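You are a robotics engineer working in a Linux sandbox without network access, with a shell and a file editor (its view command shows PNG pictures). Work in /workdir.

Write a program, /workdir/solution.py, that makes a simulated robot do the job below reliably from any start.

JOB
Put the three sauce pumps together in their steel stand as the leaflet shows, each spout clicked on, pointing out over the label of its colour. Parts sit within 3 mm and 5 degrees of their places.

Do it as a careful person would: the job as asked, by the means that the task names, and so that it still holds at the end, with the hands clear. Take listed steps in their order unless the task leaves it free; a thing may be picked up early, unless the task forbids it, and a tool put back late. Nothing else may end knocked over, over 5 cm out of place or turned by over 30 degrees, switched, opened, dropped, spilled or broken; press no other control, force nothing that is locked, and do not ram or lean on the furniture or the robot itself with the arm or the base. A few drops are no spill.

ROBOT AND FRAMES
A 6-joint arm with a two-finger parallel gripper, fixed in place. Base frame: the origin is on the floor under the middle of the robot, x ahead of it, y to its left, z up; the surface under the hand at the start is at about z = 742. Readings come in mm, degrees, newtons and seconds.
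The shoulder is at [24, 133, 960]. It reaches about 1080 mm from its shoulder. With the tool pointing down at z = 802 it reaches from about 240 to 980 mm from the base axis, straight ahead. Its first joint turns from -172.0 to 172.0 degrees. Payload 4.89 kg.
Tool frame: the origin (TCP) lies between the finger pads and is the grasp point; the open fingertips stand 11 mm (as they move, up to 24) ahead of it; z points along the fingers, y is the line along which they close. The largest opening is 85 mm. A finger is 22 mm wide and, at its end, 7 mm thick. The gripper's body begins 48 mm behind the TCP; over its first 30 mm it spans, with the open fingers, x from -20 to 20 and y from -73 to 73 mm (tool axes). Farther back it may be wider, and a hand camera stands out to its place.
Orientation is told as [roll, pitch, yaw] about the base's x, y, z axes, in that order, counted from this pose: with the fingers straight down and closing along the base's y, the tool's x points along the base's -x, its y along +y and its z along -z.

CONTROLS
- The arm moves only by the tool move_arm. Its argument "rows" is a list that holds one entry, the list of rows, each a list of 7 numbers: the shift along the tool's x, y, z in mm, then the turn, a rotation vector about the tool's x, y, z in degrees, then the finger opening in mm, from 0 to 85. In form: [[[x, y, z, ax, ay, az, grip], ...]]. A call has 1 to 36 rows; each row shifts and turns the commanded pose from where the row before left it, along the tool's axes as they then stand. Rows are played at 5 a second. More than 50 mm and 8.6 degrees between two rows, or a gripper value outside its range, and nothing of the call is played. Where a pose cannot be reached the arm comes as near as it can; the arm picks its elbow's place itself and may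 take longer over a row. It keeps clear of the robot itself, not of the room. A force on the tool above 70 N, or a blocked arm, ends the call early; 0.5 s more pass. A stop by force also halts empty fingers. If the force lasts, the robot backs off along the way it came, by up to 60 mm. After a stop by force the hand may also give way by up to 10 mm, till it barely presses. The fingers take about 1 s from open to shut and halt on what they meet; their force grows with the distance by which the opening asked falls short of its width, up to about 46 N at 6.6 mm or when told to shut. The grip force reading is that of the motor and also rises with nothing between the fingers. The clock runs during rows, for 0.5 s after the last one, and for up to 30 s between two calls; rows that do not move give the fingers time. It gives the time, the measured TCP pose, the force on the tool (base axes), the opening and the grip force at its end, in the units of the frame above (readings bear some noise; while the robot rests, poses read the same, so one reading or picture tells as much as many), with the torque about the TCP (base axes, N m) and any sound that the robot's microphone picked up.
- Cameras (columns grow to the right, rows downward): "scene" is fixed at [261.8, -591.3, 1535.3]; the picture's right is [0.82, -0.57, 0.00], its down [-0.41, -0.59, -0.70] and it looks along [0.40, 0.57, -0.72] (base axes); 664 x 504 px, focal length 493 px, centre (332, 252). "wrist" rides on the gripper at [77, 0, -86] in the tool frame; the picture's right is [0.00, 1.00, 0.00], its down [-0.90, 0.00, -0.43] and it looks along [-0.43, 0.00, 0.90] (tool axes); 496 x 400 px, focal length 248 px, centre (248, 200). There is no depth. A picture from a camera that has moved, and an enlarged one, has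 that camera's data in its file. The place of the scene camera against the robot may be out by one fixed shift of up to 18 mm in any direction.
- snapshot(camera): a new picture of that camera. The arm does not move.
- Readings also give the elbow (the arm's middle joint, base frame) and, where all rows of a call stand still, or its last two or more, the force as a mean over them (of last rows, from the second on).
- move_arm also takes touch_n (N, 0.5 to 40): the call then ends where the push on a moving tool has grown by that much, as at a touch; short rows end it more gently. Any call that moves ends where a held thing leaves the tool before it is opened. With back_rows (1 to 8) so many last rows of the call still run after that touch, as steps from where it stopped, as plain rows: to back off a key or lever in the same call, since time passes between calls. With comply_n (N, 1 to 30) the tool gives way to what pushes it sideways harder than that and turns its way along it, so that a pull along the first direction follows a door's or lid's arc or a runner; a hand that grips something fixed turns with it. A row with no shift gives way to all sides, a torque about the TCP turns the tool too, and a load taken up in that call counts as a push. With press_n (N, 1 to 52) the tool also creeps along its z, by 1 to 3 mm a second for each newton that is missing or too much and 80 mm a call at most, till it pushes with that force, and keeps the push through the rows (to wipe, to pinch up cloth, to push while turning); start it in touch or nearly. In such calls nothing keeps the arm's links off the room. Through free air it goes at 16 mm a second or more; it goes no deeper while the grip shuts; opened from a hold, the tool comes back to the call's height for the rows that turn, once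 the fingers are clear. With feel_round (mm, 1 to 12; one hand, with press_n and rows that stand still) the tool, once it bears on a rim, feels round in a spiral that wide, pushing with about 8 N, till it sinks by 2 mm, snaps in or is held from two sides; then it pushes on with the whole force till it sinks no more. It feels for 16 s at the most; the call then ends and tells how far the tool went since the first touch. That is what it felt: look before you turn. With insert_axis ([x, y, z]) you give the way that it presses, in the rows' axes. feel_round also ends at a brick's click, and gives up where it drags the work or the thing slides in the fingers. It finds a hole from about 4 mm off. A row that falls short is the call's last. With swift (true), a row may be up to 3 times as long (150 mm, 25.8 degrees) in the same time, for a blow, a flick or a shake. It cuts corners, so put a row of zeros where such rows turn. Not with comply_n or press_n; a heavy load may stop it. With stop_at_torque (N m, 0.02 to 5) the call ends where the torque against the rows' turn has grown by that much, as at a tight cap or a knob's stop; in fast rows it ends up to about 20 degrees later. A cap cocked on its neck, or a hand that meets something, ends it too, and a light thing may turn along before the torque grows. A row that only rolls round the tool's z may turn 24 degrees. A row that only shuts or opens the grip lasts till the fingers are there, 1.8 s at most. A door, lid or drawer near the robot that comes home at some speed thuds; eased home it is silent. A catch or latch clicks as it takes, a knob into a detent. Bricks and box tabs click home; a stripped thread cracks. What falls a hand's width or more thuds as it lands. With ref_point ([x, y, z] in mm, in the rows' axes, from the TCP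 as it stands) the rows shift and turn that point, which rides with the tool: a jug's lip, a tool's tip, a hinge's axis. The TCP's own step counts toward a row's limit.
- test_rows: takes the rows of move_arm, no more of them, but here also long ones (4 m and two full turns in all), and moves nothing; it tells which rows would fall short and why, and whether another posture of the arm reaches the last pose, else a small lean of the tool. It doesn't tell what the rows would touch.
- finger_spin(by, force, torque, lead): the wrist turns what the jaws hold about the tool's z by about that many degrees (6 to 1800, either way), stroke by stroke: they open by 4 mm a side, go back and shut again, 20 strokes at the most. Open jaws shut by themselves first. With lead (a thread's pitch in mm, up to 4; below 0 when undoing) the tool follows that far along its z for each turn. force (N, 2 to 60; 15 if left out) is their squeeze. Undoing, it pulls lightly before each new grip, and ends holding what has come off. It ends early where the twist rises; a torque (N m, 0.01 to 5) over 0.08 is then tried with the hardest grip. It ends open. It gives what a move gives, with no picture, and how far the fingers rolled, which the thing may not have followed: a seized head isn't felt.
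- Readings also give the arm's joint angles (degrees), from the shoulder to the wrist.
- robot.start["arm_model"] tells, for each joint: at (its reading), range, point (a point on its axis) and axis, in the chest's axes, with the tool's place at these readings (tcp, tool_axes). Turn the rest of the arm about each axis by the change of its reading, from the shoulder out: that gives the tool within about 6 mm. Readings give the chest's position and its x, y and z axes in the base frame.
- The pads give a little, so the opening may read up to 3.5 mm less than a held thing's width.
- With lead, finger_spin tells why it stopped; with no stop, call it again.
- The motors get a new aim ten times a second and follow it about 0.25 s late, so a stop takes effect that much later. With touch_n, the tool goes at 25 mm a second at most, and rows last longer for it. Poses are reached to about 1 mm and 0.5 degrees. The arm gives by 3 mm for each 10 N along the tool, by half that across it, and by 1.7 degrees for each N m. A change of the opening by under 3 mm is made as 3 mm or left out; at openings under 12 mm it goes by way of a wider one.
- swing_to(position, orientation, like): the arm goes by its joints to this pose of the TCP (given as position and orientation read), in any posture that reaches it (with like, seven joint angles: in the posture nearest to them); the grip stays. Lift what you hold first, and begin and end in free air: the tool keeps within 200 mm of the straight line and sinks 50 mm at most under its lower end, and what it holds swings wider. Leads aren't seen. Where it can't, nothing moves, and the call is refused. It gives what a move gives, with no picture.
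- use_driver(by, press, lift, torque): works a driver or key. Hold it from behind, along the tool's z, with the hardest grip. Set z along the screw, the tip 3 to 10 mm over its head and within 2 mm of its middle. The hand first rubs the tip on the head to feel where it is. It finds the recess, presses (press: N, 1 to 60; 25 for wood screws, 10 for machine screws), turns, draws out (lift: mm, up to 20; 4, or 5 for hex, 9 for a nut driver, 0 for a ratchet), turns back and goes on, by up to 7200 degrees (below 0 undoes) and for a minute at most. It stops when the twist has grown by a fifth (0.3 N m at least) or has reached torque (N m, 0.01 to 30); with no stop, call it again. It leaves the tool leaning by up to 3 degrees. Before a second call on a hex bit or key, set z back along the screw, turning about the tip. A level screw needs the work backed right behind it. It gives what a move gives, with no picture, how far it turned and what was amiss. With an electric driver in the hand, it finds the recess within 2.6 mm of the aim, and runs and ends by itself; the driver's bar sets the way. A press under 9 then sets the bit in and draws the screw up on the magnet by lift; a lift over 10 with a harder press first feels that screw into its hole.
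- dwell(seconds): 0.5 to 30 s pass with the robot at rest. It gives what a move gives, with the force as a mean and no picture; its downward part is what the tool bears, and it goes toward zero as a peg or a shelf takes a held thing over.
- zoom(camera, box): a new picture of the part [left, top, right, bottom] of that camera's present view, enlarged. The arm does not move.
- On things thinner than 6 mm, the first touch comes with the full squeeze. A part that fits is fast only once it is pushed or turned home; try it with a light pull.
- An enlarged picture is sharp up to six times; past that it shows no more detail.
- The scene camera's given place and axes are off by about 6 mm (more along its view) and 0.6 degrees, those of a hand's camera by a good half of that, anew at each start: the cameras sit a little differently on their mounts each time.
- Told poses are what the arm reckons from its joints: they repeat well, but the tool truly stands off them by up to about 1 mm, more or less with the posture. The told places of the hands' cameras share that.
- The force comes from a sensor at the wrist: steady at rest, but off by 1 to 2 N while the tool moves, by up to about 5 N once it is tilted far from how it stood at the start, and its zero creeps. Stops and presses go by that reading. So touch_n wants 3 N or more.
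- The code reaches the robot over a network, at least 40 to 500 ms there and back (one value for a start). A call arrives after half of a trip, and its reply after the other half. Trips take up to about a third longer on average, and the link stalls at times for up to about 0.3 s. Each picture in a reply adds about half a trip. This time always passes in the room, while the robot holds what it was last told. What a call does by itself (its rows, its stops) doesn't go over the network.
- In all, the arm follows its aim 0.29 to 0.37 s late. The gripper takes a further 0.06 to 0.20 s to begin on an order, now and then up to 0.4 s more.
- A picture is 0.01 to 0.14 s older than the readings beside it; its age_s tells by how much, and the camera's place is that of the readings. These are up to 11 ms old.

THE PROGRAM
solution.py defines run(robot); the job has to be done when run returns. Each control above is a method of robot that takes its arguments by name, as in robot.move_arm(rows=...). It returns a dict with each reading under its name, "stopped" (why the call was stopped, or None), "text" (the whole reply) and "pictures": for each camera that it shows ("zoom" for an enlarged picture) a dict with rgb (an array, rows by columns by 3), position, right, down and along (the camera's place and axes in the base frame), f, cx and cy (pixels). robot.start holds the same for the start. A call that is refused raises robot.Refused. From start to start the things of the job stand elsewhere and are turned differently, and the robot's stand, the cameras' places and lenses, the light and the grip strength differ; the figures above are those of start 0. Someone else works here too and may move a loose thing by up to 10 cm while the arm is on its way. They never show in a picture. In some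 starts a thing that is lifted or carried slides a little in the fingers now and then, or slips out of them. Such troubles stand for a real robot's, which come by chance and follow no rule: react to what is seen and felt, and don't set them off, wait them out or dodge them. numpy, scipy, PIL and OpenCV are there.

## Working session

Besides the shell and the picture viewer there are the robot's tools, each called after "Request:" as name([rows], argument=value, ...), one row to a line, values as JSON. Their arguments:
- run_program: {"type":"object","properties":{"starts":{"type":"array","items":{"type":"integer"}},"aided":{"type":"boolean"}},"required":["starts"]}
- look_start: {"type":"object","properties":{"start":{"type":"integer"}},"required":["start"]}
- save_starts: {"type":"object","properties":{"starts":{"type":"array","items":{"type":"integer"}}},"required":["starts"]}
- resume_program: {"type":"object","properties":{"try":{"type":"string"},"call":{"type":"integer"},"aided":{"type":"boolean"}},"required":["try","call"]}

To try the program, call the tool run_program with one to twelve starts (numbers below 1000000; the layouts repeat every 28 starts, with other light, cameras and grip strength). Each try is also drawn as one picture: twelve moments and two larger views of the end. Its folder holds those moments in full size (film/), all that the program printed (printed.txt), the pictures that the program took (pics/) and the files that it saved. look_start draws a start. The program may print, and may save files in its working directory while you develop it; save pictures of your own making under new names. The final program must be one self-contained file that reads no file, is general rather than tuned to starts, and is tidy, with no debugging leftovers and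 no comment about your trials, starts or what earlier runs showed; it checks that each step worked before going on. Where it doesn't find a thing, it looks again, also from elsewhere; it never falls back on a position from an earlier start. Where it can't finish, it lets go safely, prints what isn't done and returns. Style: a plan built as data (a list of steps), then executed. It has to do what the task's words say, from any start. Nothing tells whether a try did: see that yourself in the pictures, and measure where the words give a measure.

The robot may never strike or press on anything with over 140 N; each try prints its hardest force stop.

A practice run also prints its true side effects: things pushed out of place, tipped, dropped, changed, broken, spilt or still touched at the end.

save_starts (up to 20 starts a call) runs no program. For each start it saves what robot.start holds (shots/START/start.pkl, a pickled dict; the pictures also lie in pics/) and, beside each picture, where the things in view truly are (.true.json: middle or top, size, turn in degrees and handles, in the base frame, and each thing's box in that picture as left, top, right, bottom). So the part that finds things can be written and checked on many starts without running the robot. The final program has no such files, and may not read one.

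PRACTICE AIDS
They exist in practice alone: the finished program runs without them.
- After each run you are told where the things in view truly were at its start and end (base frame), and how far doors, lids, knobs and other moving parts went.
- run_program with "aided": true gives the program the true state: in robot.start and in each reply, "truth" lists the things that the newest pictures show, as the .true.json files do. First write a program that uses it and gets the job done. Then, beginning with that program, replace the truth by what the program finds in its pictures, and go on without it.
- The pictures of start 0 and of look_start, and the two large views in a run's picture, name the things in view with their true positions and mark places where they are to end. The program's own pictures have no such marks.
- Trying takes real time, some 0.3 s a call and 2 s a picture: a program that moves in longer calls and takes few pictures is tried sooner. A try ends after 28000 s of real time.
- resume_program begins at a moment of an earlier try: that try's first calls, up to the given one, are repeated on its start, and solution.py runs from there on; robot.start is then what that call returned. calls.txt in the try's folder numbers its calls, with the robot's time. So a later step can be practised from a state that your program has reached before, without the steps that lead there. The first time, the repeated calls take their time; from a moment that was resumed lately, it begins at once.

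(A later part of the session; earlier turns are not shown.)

Request:
run_program(starts=[159,160,161,162,163,164,165,166,167,168,169,170])

```text
start 159: the program ran to its end; ended at 565 s after 277 calls; force stops 0; side effects: none; picture: runs/051_start159/film.png
truly, at the start (base frame, mm): sauce pump stand middle [671.0, -99.0, 766.0], turned -91.0 degrees; sauce pot middle [843.0, 383.0, 785.0], turned -89.0 degrees; pump lid middle [469.0, 6.0, 753.0], turned -1.0 degrees; pump barrel middle [934.0, -369.0, 794.0], turned -8.0 degrees; pump plunger middle [704.0, -350.0, 798.0], turned -92.0 degrees; sauce pot middle [793.0, 164.0, 786.0], turned -22.0 degrees; pump lid middle [624.0, 138.0, 755.0], turned -164.0 degrees; pump barrel middle [415.0, -160.0, 794.0], turned 117.0 degrees; pump plunger middle [766.0, -352.0, 798.0], turned -92.0 degrees; sauce pot middle [909.0, 242.0, 786.0], turned -14.0 degrees; pump lid middle [654.0, 339.0, 755.0], turned 96.0 degrees; pump barrel middle [827.0, -61.0, 796.0], turned -91.0 degrees; pump plunger middle [828.0, -353.0, 798.0], turned -92.0 degrees; red spout middle [555.0, -294.0, 754.0], turned 120.0 degrees; yellow spout middle [567.0, -386.0, 755.0], turned -103.0 degrees; brown spout middle [823.0, -183.0, 755.0], turned 7.0 degrees
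truly, at the end (base frame, mm): sauce pump stand middle [671.0, -99.0, 766.0], turned -91.0 degrees; sauce pot middle [672.0, -13.0, 794.0], turned -91.0 degrees; pump lid middle [670.0, -98.0, 846.0], turned -91.0 degrees; pump barrel middle [648.0, -184.0, 819.0], turned -10.0 degrees; pump plunger middle [649.0, -98.0, 867.0], turned -76.0 degrees; sauce pot middle [671.0, -98.0, 794.0], turned -91.0 degrees; pump lid middle [672.0, -12.0, 846.0], turned -91.0 degrees; pump barrel middle [649.0, -12.0, 819.0], turned 146.0 degrees; pump plunger middle [648.0, -184.0, 866.0], turned -90.0 degrees; sauce pot middle [671.0, -184.0, 794.0], turned -91.0 degrees; pump lid middle [670.0, -185.0, 846.0], turned -90.0 degrees; pump barrel middle [648.0, -98.0, 819.0], turned -93.0 degrees; pump plunger middle [649.0, -12.0, 867.0], turned -75.0 degrees; red spout middle [627.0, -12.0, 922.0], turned -91.0 degrees; yellow spout middle [627.0, -98.0, 922.0], turned -90.0 degrees; brown spout middle [626.0, -184.0, 922.0], turned -91.0 degrees
All three pumps are together.
 238

start 160: the program ran to its end; ended at 838 s after 355 calls; force stops 0; side effects: none; picture: runs/051_start160/film.png
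truly, at the start (base frame, mm): sauce pump stand middle [622.0, -70.0, 766.0], turned 159.0 degrees; sauce pot middle [796.0, 97.0, 786.0], turned -75.0 degrees; pump lid middle [847.0, -16.0, 755.0], turned -179.0 degrees; pump barrel middle [729.0, -249.0, 796.0], turned 167.0 degrees; pump plunger middle [762.0, -383.0, 798.0], turned -95.0 degrees; sauce pot middle [904.0, 228.0, 786.0], turned -28.0 degrees; pump lid middle [528.0, 151.0, 753.0], turned -8.0 degrees; pump barrel middle [856.0, -142.0, 796.0], turned -153.0 degrees; pump plunger middle [824.0, -389.0, 798.0], turned -95.0 degrees; sauce pot middle [805.0, 379.0, 786.0], turned -48.0 degrees; pump lid middle [677.0, 331.0, 755.0], turned 155.0 degrees; pump barrel middle [1019.0, -397.0, 794.0], turned -47.0 degrees; pump plunger middle [885.0, -394.0, 798.0], turned -95.0 degrees; red spout middle [534.0, -363.0, 754.0], turned -118.0 degrees; yellow spout middle [651.0, -392.0, 755.0], turned 31.0 degrees; brown spout middle [640.0, -238.0, 755.0], turned -111.0 degrees
truly, at the end (base frame, mm): sauce pump stand middle [622.0, -70.0, 766.0], turned 159.0 degrees; sauce pot middle [703.0, -100.0, 794.0], turned -21.0 degrees; pump lid middle [702.0, -100.0, 846.0], turned 159.0 degrees; pump barrel middle [630.0, -48.0, 818.0], turned 175.0 degrees; pump plunger middle [629.0, -48.0, 866.0], turned -82.0 degrees; sauce pot middle [542.0, -38.0, 793.0], turned -21.0 degrees; pump lid middle [541.0, -39.0, 845.0], turned 159.0 degrees; pump barrel middle [710.0, -79.0, 819.0], turned -156.0 degrees; pump plunger middle [710.0, -79.0, 866.0], turned -80.0 degrees; sauce pot middle [622.0, -70.0, 794.0], turned 159.0 degrees; pump lid middle [622.0, -69.0, 845.0], turned 159.0 degrees; pump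 barrel middle [549.0, -18.0, 818.0], turned -38.0 degrees; pump plunger middle [549.0, -17.0, 865.0], turned -81.0 degrees; red spout middle [718.0, -58.0, 921.0], turned 160.0 degrees; yellow spout middle [637.0, -27.0, 921.0], turned 159.0 degrees; brown spout middle [556.0, 4.0, 920.0], turned 159.0 degrees
Trouble (fit the lid of pump 3): the fingers met something at the lid.
SEARCH lid [580. 160. 754.] 0.76 (array([580., 160., 754.]), 0, 0.73, False)
MOVED plunger 0.2
SEARCH plunger [ 656. -423.  753.] 0.26 (array([ 646., -406.,  754.]), 86, 0.22, False)
SEARCH plunger [ 893. -442.  754.] 0.25 (array([ 885., -394.,  800.]), 0, 0.59, True)
All three pumps are together.
 271

start 161: the program ran to its end; ended at 665 s after 303 calls; force stops 0; side effects: none; picture: runs/051_start161/film.png
truly, at the start (base frame, mm): sauce pump stand middle [665.0, -50.0, 766.0], turned -90.0 degrees; sauce pot middle [788.0, 156.0, 786.0], turned -177.0 degrees; pump lid middle [492.0, -24.0, 753.0], turned -40.0 degrees; pump barrel middle [940.0, -417.0, 756.0], turned -101.0 degrees; pump plunger middle [713.0, -298.0, 798.0], turned -93.0 degrees; sauce pot middle [896.0, 265.0, 786.0], turned -92.0 degrees; pump lid middle [495.0, 270.0, 753.0], turned 94.0 degrees; pump barrel middle [798.0, 10.0, 796.0], turned -11.0 degrees; pump plunger middle [775.0, -301.0, 798.0], turned -93.0 degrees; sauce pot middle [779.0, 425.0, 786.0], turned 1.0 degrees; pump lid middle [739.0, 274.0, 755.0], turned -94.0 degrees; pump barrel middle [825.0, -50.0, 796.0], turned 113.0 degrees; pump plunger middle [837.0, -305.0, 798.0], turned -93.0 degrees; red spout middle [503.0, -144.0, 754.0], turned 30.0 degrees; yellow spout middle [436.0, -320.0, 754.0],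 turned -3.0 degrees; brown spout middle [625.0, -272.0, 755.0], turned -89.0 degrees
truly, at the end (base frame, mm): sauce pump stand middle [665.0, -50.0, 766.0], turned -90.0 degrees; sauce pot middle [664.0, -136.0, 794.0], turned -90.0 degrees; pump lid middle [664.0, -50.0, 846.0], turned -90.0 degrees; pump barrel middle [642.0, -135.0, 819.0], turned -70.0 degrees; pump plunger middle [643.0, 36.0, 866.0], turned -76.0 degrees; sauce pot middle [665.0, -49.0, 794.0], turned -90.0 degrees; pump lid middle [664.0, -136.0, 846.0], turned -90.0 degrees; pump barrel middle [641.0, -50.0, 819.0], turned -9.0 degrees; pump plunger middle [642.0, -50.0, 867.0], turned -74.0 degrees; sauce pot middle [665.0, 36.0, 794.0], turned -90.0 degrees; pump lid middle [664.0, 36.0, 846.0], turned -90.0 degrees; pump barrel middle [642.0, 36.0, 819.0], turned 127.0 degrees; pump plunger middle [642.0, -135.0, 866.0], turned -88.0 degrees; red spout middle [620.0, 36.0, 922.0], turned -90.0 degrees; yellow spout middle [620.0, -50.0, 922.0], turned -90.0 degrees; brown spout middle [620.0, -136.0, 922.0], turned -90.0 degrees
All three pumps are together.
 240

start 162: the program ran to its end; ended at 737 s after 335 calls; force stops 0; side effects: none; picture: runs/051_start162/film.png
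truly, at the start (base frame, mm): sauce pump stand middle [576.0, 70.0, 766.0], turned -166.0 degrees; sauce pot middle [809.0, 141.0, 786.0], turned -48.0 degrees; pump lid middle [565.0, 246.0, 755.0], turned 1.0 degrees; pump barrel middle [659.0, -78.0, 796.0], turned -70.0 degrees; pump plunger middle [698.0, -279.0, 798.0], turned -100.0 degrees; sauce pot middle [848.0, 345.0, 786.0], turned -82.0 degrees; pump lid middle [715.0, 377.0, 755.0], turned 160.0 degrees; pump barrel middle [907.0, -258.0, 794.0], turned -115.0 degrees; pump plunger middle [759.0, -289.0, 798.0], turned -100.0 degrees; sauce pot middle [790.0, 510.0, 785.0], turned -100.0 degrees; pump lid middle [593.0, 485.0, 754.0], turned 179.0 degrees; pump barrel middle [857.0, 30.0, 796.0], turned 99.0 degrees; pump plunger middle [820.0, -300.0, 798.0], turned -100.0 degrees; red spout middle [780.0, -127.0, 755.0], turned -11.0 degrees; yellow spout middle [521.0, -309.0, 754.0], turned -2.0 degrees; brown spout middle [499.0, -160.0, 754.0], turned 49.0 degrees
truly, at the end (base frame, mm): sauce pump stand middle [576.0, 70.0, 766.0], turned -166.0 degrees; sauce pot middle [576.0, 70.0, 794.0], turned -166.0 degrees; pump lid middle [659.0, 92.0, 846.0], turned -166.0 degrees; pump barrel middle [654.0, 114.0, 819.0], turned -53.0 degrees; pump plunger middle [569.0, 93.0, 866.0], turned -61.0 degrees; sauce pot middle [660.0, 91.0, 794.0], turned -166.0 degrees; pump lid middle [575.0, 70.0, 845.0], turned -166.0 degrees; pump barrel middle [487.0, 72.0, 818.0], turned -101.0 degrees; pump plunger middle [654.0, 114.0, 866.0], turned -76.0 degrees; sauce pot middle [492.0, 49.0, 793.0], turned -166.0 degrees; pump lid middle [492.0, 50.0, 845.0], turned -166.0 degrees; pump barrel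 middle [570.0, 92.0, 818.0], turned 112.0 degrees; pump plunger middle [486.0, 72.0, 865.0], turned -91.0 degrees; red spout middle [648.0, 136.0, 922.0], turned -166.0 degrees; yellow spout middle [564.0, 114.0, 921.0], turned -166.0 degrees; brown spout middle [481.0, 94.0, 920.0], turned -166.0 degrees
SEARCH pot [812. 239. 786.] 0.68 (array([812., 238., 786.]), 1, 0.77, False)
All three pumps are together.
 282

start 163: the program ran to its end; ended at 874 s after 361 calls; force stops 0; side effects: none; picture: runs/051_start163/film.png
truly, at the start (base frame, mm): sauce pump stand middle [607.0, -104.0, 766.0], turned 72.0 degrees; sauce pot middle [717.0, 112.0, 786.0], turned -94.0 degrees; pump lid middle [466.0, 108.0, 755.0], turned -75.0 degrees; pump barrel middle [519.0, -317.0, 796.0], turned 153.0 degrees; pump plunger middle [616.0, -402.0, 798.0], turned -92.0 degrees; sauce pot middle [778.0, 229.0, 786.0], turned -59.0 degrees; pump lid middle [508.0, 209.0, 755.0], turned -77.0 degrees; pump barrel middle [752.0, -92.0, 796.0], turned -141.0 degrees; pump plunger middle [678.0, -404.0, 798.0], turned -92.0 degrees; sauce pot middle [796.0, 338.0, 786.0], turned -93.0 degrees; pump lid middle [452.0, 365.0, 754.0], turned -59.0 degrees; pump barrel middle [393.0, -185.0, 794.0], turned -13.0 degrees; pump plunger middle [740.0, -406.0, 798.0], turned -92.0 degrees; red spout middle [538.0, -399.0, 755.0], turned -176.0 degrees; yellow spout middle [371.0, -366.0, 754.0], turned -48.0 degrees; brown spout middle [422.0, -8.0, 754.0], turned -26.0 degrees
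truly, at the end (base frame, mm): sauce pump stand middle [607.0, -104.0, 766.0], turned 72.0 degrees; sauce pot middle [580.0, -187.0, 794.0], turned -108.0 degrees; pump lid middle [580.0, -186.0, 846.0], turned 72.0 degrees; pump barrel middle [627.0, -111.0, 819.0], turned 179.0 degrees; pump plunger middle [627.0, -111.0, 866.0], turned -78.0 degrees; sauce pot middle [606.0, -105.0, 794.0], turned -108.0 degrees; pump lid middle [633.0, -23.0, 846.0], turned 72.0 degrees; pump barrel middle [601.0, -193.0, 819.0], turned -158.0 degrees; pump plunger middle [653.0, -29.0, 866.0], turned -61.0 degrees; sauce pot middle [634.0, -23.0, 794.0], turned -109.0 degrees; pump lid middle [606.0, -104.0, 846.0], turned 72.0 degrees; pump barrel middle [653.0, -30.0, 819.0], turned 11.0 degrees; pump plunger middle [600.0, -192.0, 866.0], turned -92.0 degrees; red spout middle [622.0, -199.0, 922.0], turned 72.0 degrees; yellow spout middle [648.0, -118.0, 922.0], turned 72.0 degrees; brown spout middle [675.0, -36.0, 922.0], turned 72.0 degrees
Trouble (fit the spout of pump 2): the yellow spout slipped out of the fingers.
SEARCH yellow spout [ 453. -377.  752.] 0.62 (array([ 454., -377.,  752.]), 91, 0.63, False)
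 off 3.2
 off 0.7
All three pumps are together.
 245

start 164: the program ran to its end; ended at 669 s after 305 calls; force stops 0; side effects: none; picture: runs/051_start164/film.png
truly, at the start (base frame, mm): sauce pump stand middle [665.0, -100.0, 766.0], turned -90.0 degrees; sauce pot middle [807.0, -112.0, 786.0], turned 133.0 degrees; pump lid middle [648.0, 119.0, 755.0], turned -85.0 degrees; pump barrel middle [530.0, -108.0, 794.0], turned 161.0 degrees; pump plunger middle [707.0, -381.0, 798.0], turned -97.0 degrees; sauce pot middle [780.0, 188.0, 786.0], turned -88.0 degrees; pump lid middle [645.0, 202.0, 755.0], turned -88.0 degrees; pump barrel middle [829.0, -231.0, 796.0], turned -65.0 degrees; pump plunger middle [769.0, -388.0, 798.0], turned -97.0 degrees; sauce pot middle [839.0, 386.0, 786.0], turned 156.0 degrees; pump lid middle [440.0, 219.0, 753.0], turned 121.0 degrees; pump barrel middle [838.0, -334.0, 800.0], turned -97.0 degrees; pump plunger middle [831.0, -395.0, 798.0], turned -97.0 degrees; red spout middle [610.0, -363.0, 755.0], turned -108.0 degrees; yellow spout middle [429.0, -380.0, 754.0], turned -27.0 degrees; brown spout middle [533.0, -253.0, 754.0], turned 67.0 degrees
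truly, at the end (base frame, mm): sauce pump stand middle [665.0, -100.0, 766.0], turned -90.0 degrees; sauce pot middle [665.0, -185.0, 794.0], turned 90.0 degrees; pump lid middle [665.0, -100.0, 846.0], turned -90.0 degrees; pump barrel middle [643.0, -14.0, 819.0], turned 177.0 degrees; pump plunger middle [643.0, -100.0, 866.0], turned -75.0 degrees; sauce pot middle [665.0, -13.0, 794.0], turned -90.0 degrees; pump lid middle [665.0, -13.0, 846.0], turned -90.0 degrees; pump barrel middle [643.0, -100.0, 819.0], turned -75.0 degrees; pump plunger middle [643.0, -186.0, 866.0], turned -90.0 degrees; sauce pot middle [665.0, -100.0, 794.0], turned 90.0 degrees; pump lid middle [665.0, -186.0, 846.0], turned -90.0 degrees; pump barrel middle [643.0, -186.0, 819.0], turned -74.0 degrees; pump plunger middle [644.0, -14.0, 866.0], turned -75.0 degrees; red spout middle [621.0, -14.0, 922.0], turned -91.0 degrees; yellow spout middle [621.0, -100.0, 922.0], turned -90.0 degrees; brown spout middle [621.0, -186.0, 922.0], turned -89.0 degrees
All three pumps are together.
 241

start 165: the program ran to its end; ended at 577 s after 289 calls; force stops 0; side effects: none; picture: runs/051_start165/film.png
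truly, at the start (base frame, mm): sauce pump stand middle [673.0, -88.0, 766.0], turned -92.0 degrees; sauce pot middle [713.0, 381.0, 786.0], turned -65.0 degrees; pump lid middle [418.0, -10.0, 753.0], turned -43.0 degrees; pump barrel middle [809.0, -34.0, 796.0], turned 60.0 degrees; pump plunger middle [700.0, -393.0, 798.0], turned -92.0 degrees; sauce pot middle [741.0, 105.0, 786.0], turned -94.0 degrees; pump lid middle [565.0, 166.0, 755.0], turned -83.0 degrees; pump barrel middle [501.0, -258.0, 794.0], turned 89.0 degrees; pump plunger middle [762.0, -396.0, 798.0], turned -92.0 degrees; sauce pot middle [890.0, 257.0, 786.0], turned -84.0 degrees; pump lid middle [565.0, 297.0, 755.0], turned 71.0 degrees; pump barrel middle [836.0, -201.0, 796.0], turned 23.0 degrees; pump plunger middle [824.0, -398.0, 798.0], turned -92.0 degrees; red spout middle [525.0, -333.0, 754.0], turned 99.0 degrees; yellow spout middle [417.0, -311.0, 754.0], turned 103.0 degrees; brown spout middle [549.0, -80.0, 755.0], turned -14.0 degrees
truly, at the end (base frame, mm): sauce pump stand middle [673.0, -88.0, 766.0], turned -92.0 degrees; sauce pot middle [673.0, -88.0, 794.0], turned 88.0 degrees; pump lid middle [672.0, -89.0, 846.0], turned -92.0 degrees; pump barrel middle [653.0, -2.0, 819.0], turned 56.0 degrees; pump plunger middle [650.0, -88.0, 867.0], turned -76.0 degrees; sauce pot middle [670.0, -174.0, 794.0], turned -92.0 degrees; pump lid middle [675.0, -3.0, 846.0], turned -92.0 degrees; pump barrel middle [650.0, -88.0, 819.0], turned 108.0 degrees; pump plunger middle [647.0, -173.0, 866.0], turned -76.0 degrees; sauce pot middle [676.0, -2.0, 794.0], turned -92.0 degrees; pump lid middle [670.0, -174.0, 846.0], turned -92.0 degrees; pump barrel middle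 [647.0, -174.0, 819.0], turned 20.0 degrees; pump plunger middle [653.0, -2.0, 867.0], turned -77.0 degrees; red spout middle [631.0, -1.0, 922.0], turned -92.0 degrees; yellow spout middle [628.0, -87.0, 922.0], turned -92.0 degrees; brown spout middle [625.0, -173.0, 922.0], turned -92.0 degrees
All three pumps are together.
 241

start 166: the program ran to its end; ended at 758 s after 324 calls; force stops 0; side effects: none; picture: runs/051_start166/film.png
truly, at the start (base frame, mm): sauce pump stand middle [619.0, 21.0, 766.0], turned -87.0 degrees; sauce pot middle [778.0, 177.0, 786.0], turned 178.0 degrees; pump lid middle [467.0, 153.0, 754.0], turned -114.0 degrees; pump barrel middle [483.0, -34.0, 794.0], turned 111.0 degrees; pump plunger middle [651.0, -291.0, 798.0], turned -96.0 degrees; sauce pot middle [859.0, 308.0, 786.0], turned -77.0 degrees; pump lid middle [621.0, 312.0, 755.0], turned -103.0 degrees; pump barrel middle [797.0, -98.0, 796.0], turned -119.0 degrees; pump plunger middle [713.0, -298.0, 798.0], turned -96.0 degrees; sauce pot middle [730.0, 487.0, 786.0], turned 167.0 degrees; pump lid middle [543.0, 456.0, 755.0], turned 158.0 degrees; pump barrel middle [742.0, 69.0, 796.0], turned -136.0 degrees; pump plunger middle [774.0, -304.0, 798.0], turned -96.0 degrees; red spout middle [449.0, -250.0, 754.0], turned 88.0 degrees; yellow spout middle [389.0, -360.0, 754.0], turned -110.0 degrees; brown spout middle [520.0, -177.0, 755.0], turned -121.0 degrees
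truly, at the end (base frame, mm): sauce pump stand middle [619.0, 21.0, 766.0], turned -87.0 degrees; sauce pot middle [624.0, -65.0, 794.0], turned 93.0 degrees; pump lid middle [614.0, 107.0, 846.0], turned -87.0 degrees; pump barrel middle [592.0, 105.0, 819.0], turned 131.0 degrees; pump plunger middle [598.0, 20.0, 866.0], turned -70.0 degrees; sauce pot middle [615.0, 106.0, 794.0], turned -87.0 degrees; pump lid middle [619.0, 21.0, 846.0], turned -86.0 degrees; pump barrel middle [601.0, -66.0, 819.0], turned -132.0 degrees; pump plunger middle [601.0, -66.0, 866.0], turned -87.0 degrees; sauce pot middle [619.0, 21.0, 794.0], turned 93.0 degrees; pump lid middle [623.0, -64.0, 846.0], turned -87.0 degrees; pump barrel middle [598.0, 20.0, 819.0], turned -149.0 degrees; pump plunger middle [592.0, 105.0, 867.0], turned -57.0 degrees; red spout middle [570.0, 104.0, 922.0], turned -87.0 degrees; yellow spout middle [575.0, 19.0, 922.0], turned -86.0 degrees; brown spout middle [579.0, -67.0, 922.0], turned -87.0 degrees
Trouble (fit the spout of pump 2): the yellow spout slipped out of the fingers.
SEARCH yellow spout [ 369. -384.  755.] 0.8 (array([ 369., -384.,  755.]), 180, 0.75, False)
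 off 4.7
 off 1.3
All three pumps are together.
 244

start 167: the program ran to its end; ended at 1068 s after 392 calls; force stops 0; side effects: none; picture: runs/051_start167/film.png
truly, at the start (base frame, mm): sauce pump stand middle [576.0, -15.0, 766.0], turned -96.0 degrees; sauce pot middle [721.0, 150.0, 786.0], turned -25.0 degrees; pump lid middle [582.0, 202.0, 755.0], turned -94.0 degrees; pump barrel middle [741.0, 3.0, 796.0], turned 178.0 degrees; pump plunger middle [614.0, -312.0, 798.0], turned -77.0 degrees; sauce pot middle [677.0, 298.0, 786.0], turned 86.0 degrees; pump lid middle [631.0, 400.0, 755.0], turned 79.0 degrees; pump barrel middle [733.0, -103.0, 796.0], turned 177.0 degrees; pump plunger middle [675.0, -298.0, 798.0], turned -77.0 degrees; sauce pot middle [867.0, 377.0, 785.0], turned 100.0 degrees; pump lid middle [475.0, 327.0, 755.0], turned 93.0 degrees; pump barrel middle [752.0, -161.0, 796.0], turned -179.0 degrees; pump plunger middle [735.0, -284.0, 798.0], turned -77.0 degrees; red spout middle [403.0, -217.0, 754.0], turned -105.0 degrees; yellow spout middle [443.0, -303.0, 755.0], turned -108.0 degrees; brown spout middle [425.0, -23.0, 754.0], turned -95.0 degrees
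truly, at the end (base frame, mm): sauce pump stand middle [576.0, -15.0, 766.0], turned -96.0 degrees; sauce pot middle [576.0, -14.0, 794.0], turned -96.0 degrees; pump lid middle [584.0, 71.0, 846.0], turned -96.0 degrees; pump barrel middle [561.0, 73.0, 819.0], turned -173.0 degrees; pump plunger middle [544.0, -97.0, 866.0], turned -52.0 degrees; sauce pot middle [584.0, 71.0, 794.0], turned 84.0 degrees; pump lid middle [575.0, -14.0, 846.0], turned -96.0 degrees; pump barrel middle [544.0, -97.0, 819.0], turned 174.0 degrees; pump plunger middle [562.0, 73.0, 866.0], turned -66.0 degrees; sauce pot middle [567.0, -100.0, 794.0], turned 84.0 degrees; pump lid middle [566.0, -99.0, 846.0], turned -96.0 degrees; pump barrel middle [554.0, -12.0, 819.0], turned -165.0 degrees; pump plunger middle [554.0, -13.0, 866.0], turned -66.0 degrees; red spout middle [540.0, 76.0, 922.0], turned -96.0 degrees; yellow spout middle [532.0, -11.0, 922.0], turned -95.0 degrees; brown spout middle [522.0, -95.0, 922.0], turned -96.0 degrees
e)
SEARCH barrel [ 692. -350.  785.] 0.38 (array([ 718., -331.,  757.]), 87, 0.24, False)
SEARCH barrel [792.  33. 757.] 0.22 (array([796.,  30., 757.]), 86, 0.18, False)
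SEARCH barrel [ 752. -161.  795.] 0.74 (array([ 751., -162.,  796.]), 0, 0.39, False)
SEARCH barrel [795. 112. 757.] 0.28 (array([796., 146., 757.]), 87, 0.24, False)
SEARCH barrel [795.  57. 757.] 0.27 (array([794.,  98., 757.]), 86, 0.16, False)
SEARCH barrel [ 751. -161.  796.] 0.53 (array([ 751., -162.,  796.]), 0, 0.38, False)
SEARCH barrel [545. -97. 899.] 0.35 (array([571., -58., 802.]), 87, 0.43, True)
SEARCH barrel [ 627. -391.  784.] 0.34 (array([ 665., -384.,  750.]), 89, 0.24, True)
All three pumps are together.
 298

start 168: the program ran to its end; ended at 622 s after 307 calls; force stops 0; side effects: none; picture: runs/051_start168/film.png
truly, at the start (base frame, mm): sauce pump stand middle [559.0, 19.0, 766.0], turned -86.0 degrees; sauce pot middle [713.0, 74.0, 786.0], turned 150.0 degrees; pump lid middle [545.0, 210.0, 755.0], turned -92.0 degrees; pump barrel middle [856.0, -281.0, 794.0], turned 102.0 degrees; pump plunger middle [613.0, -276.0, 798.0], turned -90.0 degrees; sauce pot middle [689.0, 261.0, 786.0], turned 132.0 degrees; pump lid middle [461.0, 306.0, 755.0], turned -85.0 degrees; pump barrel middle [741.0, -48.0, 796.0], turned 132.0 degrees; pump plunger middle [675.0, -276.0, 798.0], turned -90.0 degrees; sauce pot middle [693.0, 453.0, 786.0], turned -100.0 degrees; pump lid middle [521.0, 464.0, 755.0], turned -18.0 degrees; pump barrel middle [816.0, -362.0, 794.0], turned -49.0 degrees; pump plunger middle [737.0, -276.0, 798.0], turned -90.0 degrees; red spout middle [428.0, -130.0, 754.0], turned -146.0 degrees; yellow spout middle [381.0, -271.0, 754.0], turned -103.0 degrees; brown spout middle [402.0, 32.0, 754.0], turned -121.0 degrees
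truly, at the end (base frame, mm): sauce pump stand middle [559.0, 19.0, 766.0], turned -86.0 degrees; sauce pot middle [565.0, -68.0, 794.0], turned 94.0 degrees; pump lid middle [565.0, -68.0, 846.0], turned -86.0 degrees; pump barrel middle [543.0, -69.0, 819.0], turned 150.0 degrees; pump plunger middle [543.0, -69.0, 866.0], turned -71.0 degrees; sauce pot middle [554.0, 104.0, 794.0], turned 94.0 degrees; pump lid middle [554.0, 104.0, 846.0], turned -86.0 degrees; pump barrel middle [532.0, 103.0, 819.0], turned 137.0 degrees; pump plunger middle [538.0, 17.0, 866.0], turned -72.0 degrees; sauce pot middle [560.0, 18.0, 794.0], turned -86.0 degrees; pump lid middle [560.0, 18.0, 846.0], turned -86.0 degrees; pump barrel middle [538.0, 17.0, 819.0], turned -31.0 degrees; pump plunger middle [532.0, 102.0, 867.0], turned -56.0 degrees; red spout middle [509.0, 101.0, 922.0], turned -87.0 degrees; yellow spout middle [516.0, 15.0, 922.0], turned -87.0 degrees; brown spout middle [521.0, -71.0, 922.0], turned -86.0 degrees
All three pumps are together.
 241

start 169: the program ran to its end; ended at 602 s after 303 calls; force stops 0; side effects: none; picture: runs/051_start169/film.png
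truly, at the start (base frame, mm): sauce pump stand middle [598.0, -248.0, 766.0], turned -90.0 degrees; sauce pot middle [654.0, 167.0, 786.0], turned 70.0 degrees; pump lid middle [572.0, -64.0, 755.0], turned -89.0 degrees; pump barrel middle [375.0, -397.0, 794.0], turned -138.0 degrees; pump plunger middle [625.0, -513.0, 798.0], turned -110.0 degrees; sauce pot middle [742.0, -37.0, 786.0], turned -39.0 degrees; pump lid middle [611.0, 27.0, 755.0], turned -88.0 degrees; pump barrel middle [883.0, -544.0, 794.0], turned 113.0 degrees; pump plunger middle [683.0, -535.0, 798.0], turned -110.0 degrees; sauce pot middle [889.0, 194.0, 785.0], turned 91.0 degrees; pump lid middle [428.0, -23.0, 753.0], turned 3.0 degrees; pump barrel middle [443.0, -202.0, 794.0], turned 131.0 degrees; pump plunger middle [741.0, -556.0, 798.0], turned -110.0 degrees; red spout middle [396.0, -293.0, 754.0], turned 102.0 degrees; yellow spout middle [502.0, -510.0, 754.0], turned 134.0 degrees; brown spout middle [735.0, -269.0, 755.0], turned -136.0 degrees
truly, at the end (base frame, mm): sauce pump stand middle [598.0, -248.0, 766.0], turned -90.0 degrees; sauce pot middle [598.0, -248.0, 794.0], turned 90.0 degrees; pump lid middle [599.0, -334.0, 846.0], turned -89.0 degrees; pump barrel middle [576.0, -248.0, 819.0], turned -121.0 degrees; pump plunger middle [576.0, -248.0, 866.0], turned -104.0 degrees; sauce pot middle [599.0, -334.0, 794.0], turned -89.0 degrees; pump lid middle [597.0, -162.0, 846.0], turned -90.0 degrees; pump barrel middle [576.0, -334.0, 819.0], turned 100.0 degrees; pump plunger middle [575.0, -162.0, 867.0], turned -91.0 degrees; sauce pot middle [597.0, -162.0, 794.0], turned 90.0 degrees; pump lid middle [599.0, -248.0, 846.0], turned -90.0 degrees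; pump barrel middle [576.0, -162.0, 819.0], turned 147.0 degrees; pump plunger middle [577.0, -334.0, 866.0], turned -104.0 degrees; red spout middle [553.0, -162.0, 922.0], turned -91.0 degrees; yellow spout middle [554.0, -248.0, 922.0], turned -90.0 degrees; brown spout middle [554.0, -334.0, 922.0], turned -89.0 degrees
MOVED pot 0.18
All three pumps are together.
 240

start 170: the program ran to its end; ended at 1407 s after 505 calls; force stops 0; side effects: none; picture: runs/051_start170/film.png
truly, at the start (base frame, mm): sauce pump stand middle [525.0, 31.0, 766.0], turned 49.0 degrees; sauce pot middle [816.0, 189.0, 786.0], turned 71.0 degrees; pump lid middle [607.0, 264.0, 755.0], turned 113.0 degrees; pump barrel middle [724.0, -20.0, 796.0], turned -6.0 degrees; pump plunger middle [680.0, -240.0, 798.0], turned -98.0 degrees; sauce pot middle [761.0, 317.0, 786.0], turned 34.0 degrees; pump lid middle [557.0, 382.0, 755.0], turned -63.0 degrees; pump barrel middle [769.0, -102.0, 796.0], turned 38.0 degrees; pump plunger middle [742.0, -249.0, 798.0], turned -98.0 degrees; sauce pot middle [845.0, 476.0, 786.0], turned 171.0 degrees; pump lid middle [672.0, 551.0, 753.0], turned 105.0 degrees; pump barrel middle [944.0, -248.0, 756.0], turned 89.0 degrees; pump plunger middle [803.0, -258.0, 798.0], turned -98.0 degrees; red spout middle [840.0, -87.0, 755.0], turned -173.0 degrees; yellow spout middle [549.0, -236.0, 755.0], turned -37.0 degrees; brown spout middle [742.0, 59.0, 755.0], turned 89.0 degrees
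truly, at the end (base frame, mm): sauce pump stand middle [525.0, 31.0, 766.0], turned 49.0 degrees; sauce pot middle [469.0, -34.0, 793.0], turned 49.0 degrees; pump lid middle [468.0, -34.0, 845.0], turned 49.0 degrees; pump barrel middle [485.0, -48.0, 818.0], turned -14.0 degrees; pump plunger middle [485.0, -48.0, 865.0], turned -84.0 degrees; sauce pot middle [525.0, 32.0, 794.0], turned 49.0 degrees; pump lid middle [580.0, 95.0, 846.0], turned 49.0 degrees; pump barrel middle [541.0, 16.0, 818.0], turned 38.0 degrees; pump plunger middle [598.0, 82.0, 866.0], turned -70.0 degrees; sauce pot middle [581.0, 96.0, 794.0], turned 49.0 degrees; pump lid middle [525.0, 31.0, 845.0], turned 49.0 degrees; pump barrel middle [598.0, 81.0, 819.0], turned 125.0 degrees; pump plunger middle [541.0, 16.0, 866.0], turned -88.0 degrees; red spout middle [502.0, -63.0, 920.0], turned 49.0 degrees; yellow spout middle [558.0, 1.0, 921.0], turned 50.0 degrees; brown spout middle [614.0, 66.0, 922.0], turned 47.0 degrees
y([ 770., -103.,  796.]), 0, 0.32, False)
SEARCH barrel [ 866. -132.  757.] 0.26 (array([895., -92., 757.]), 86, 0.18, False)
SEARCH barrel [ 570. -254.  795.] 0.24 (array([ 594., -226.,  772.]), 61, 0.21, True)
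Trouble (fit the spout of pump 2): the yellow spout slipped out of the fingers.
SEARCH yellow spout [ 608. -105.  753.] 0.58 (array([ 610., -106.,  753.]), 91, 0.38, False)
SEARCH yellow spout [ 611. -104.  752.] 0.37 (array([ 610., -107.,  753.]), 90, 0.42, False)
SEARCH yellow spout [ 808. -372.  753.] 0.41 (array([ 821., -374.,  765.]), 85, 0.31, True)
SEARCH yellow spout [ 610. -497.  766.] 0.31 (array([ 629., -477.,  760.]), 88, 0.27, True)
 off 1.4
All three pumps are together.
 309
```

```bash
cd /workdir && ls && cat build.sh && wc -l src/*.py && sh build.sh && wc -l final.py && awk 'length>120' final.py | head; grep -n dbg final.py | head
```

```text
__pycache__
build.sh
crop.py
dev.py
drops.py
ed.py
fake.py
final.py
flt.sh
hook.py
hook2.py
hook3.py
hook4.py
inject.py
judge.py
lf.py
lg.py
mc.py
mont.py
o1.py
o2.py
opt.py
pics
rec.py
res.py
rp.py
runs
shots
sol.py
solution.py
src
st.py
start0
t1.py
t10.py
t11.py
t12.py
t13.py
t14.py
t15.py
t16.py
t17.py
t18.py
t19.py
t2.py
t20.py
t21.py
t22.py
t23.py
t24.py
t25.py
t26.py
t27.py
t28.py
t29.py
t3.py
t30.py
t31.py
t32.py
t33.py
t34.py
t35.py
t36.py
t37.py
t38.py
t39.py
t4.py
t40.py
t41.py
t42.py
t43.py
t44.py
t45.py
t46.py
t47.py
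t48.py
t49.py
t5.py
t6.py
t7.py
t8.py
t9.py
tmp
tune.py
vis.py
wrap.py
yawlog.py
cd /workdir; cat src/[a-z]_*.py > sol.py; grep -v '^\s*dbg(' sol.py > final.py; printf '\n\ndbg = print\n' >> sol.py
   79 src/a_head.py
  361 src/b_shapes.py
  338 src/c_vision.py
  200 src/d_arm.py
  332 src/e_bench.py
  250 src/f_grips.py
  411 src/g_work.py
   56 src/h_plan.py
 2027 total
2001 final.py
```

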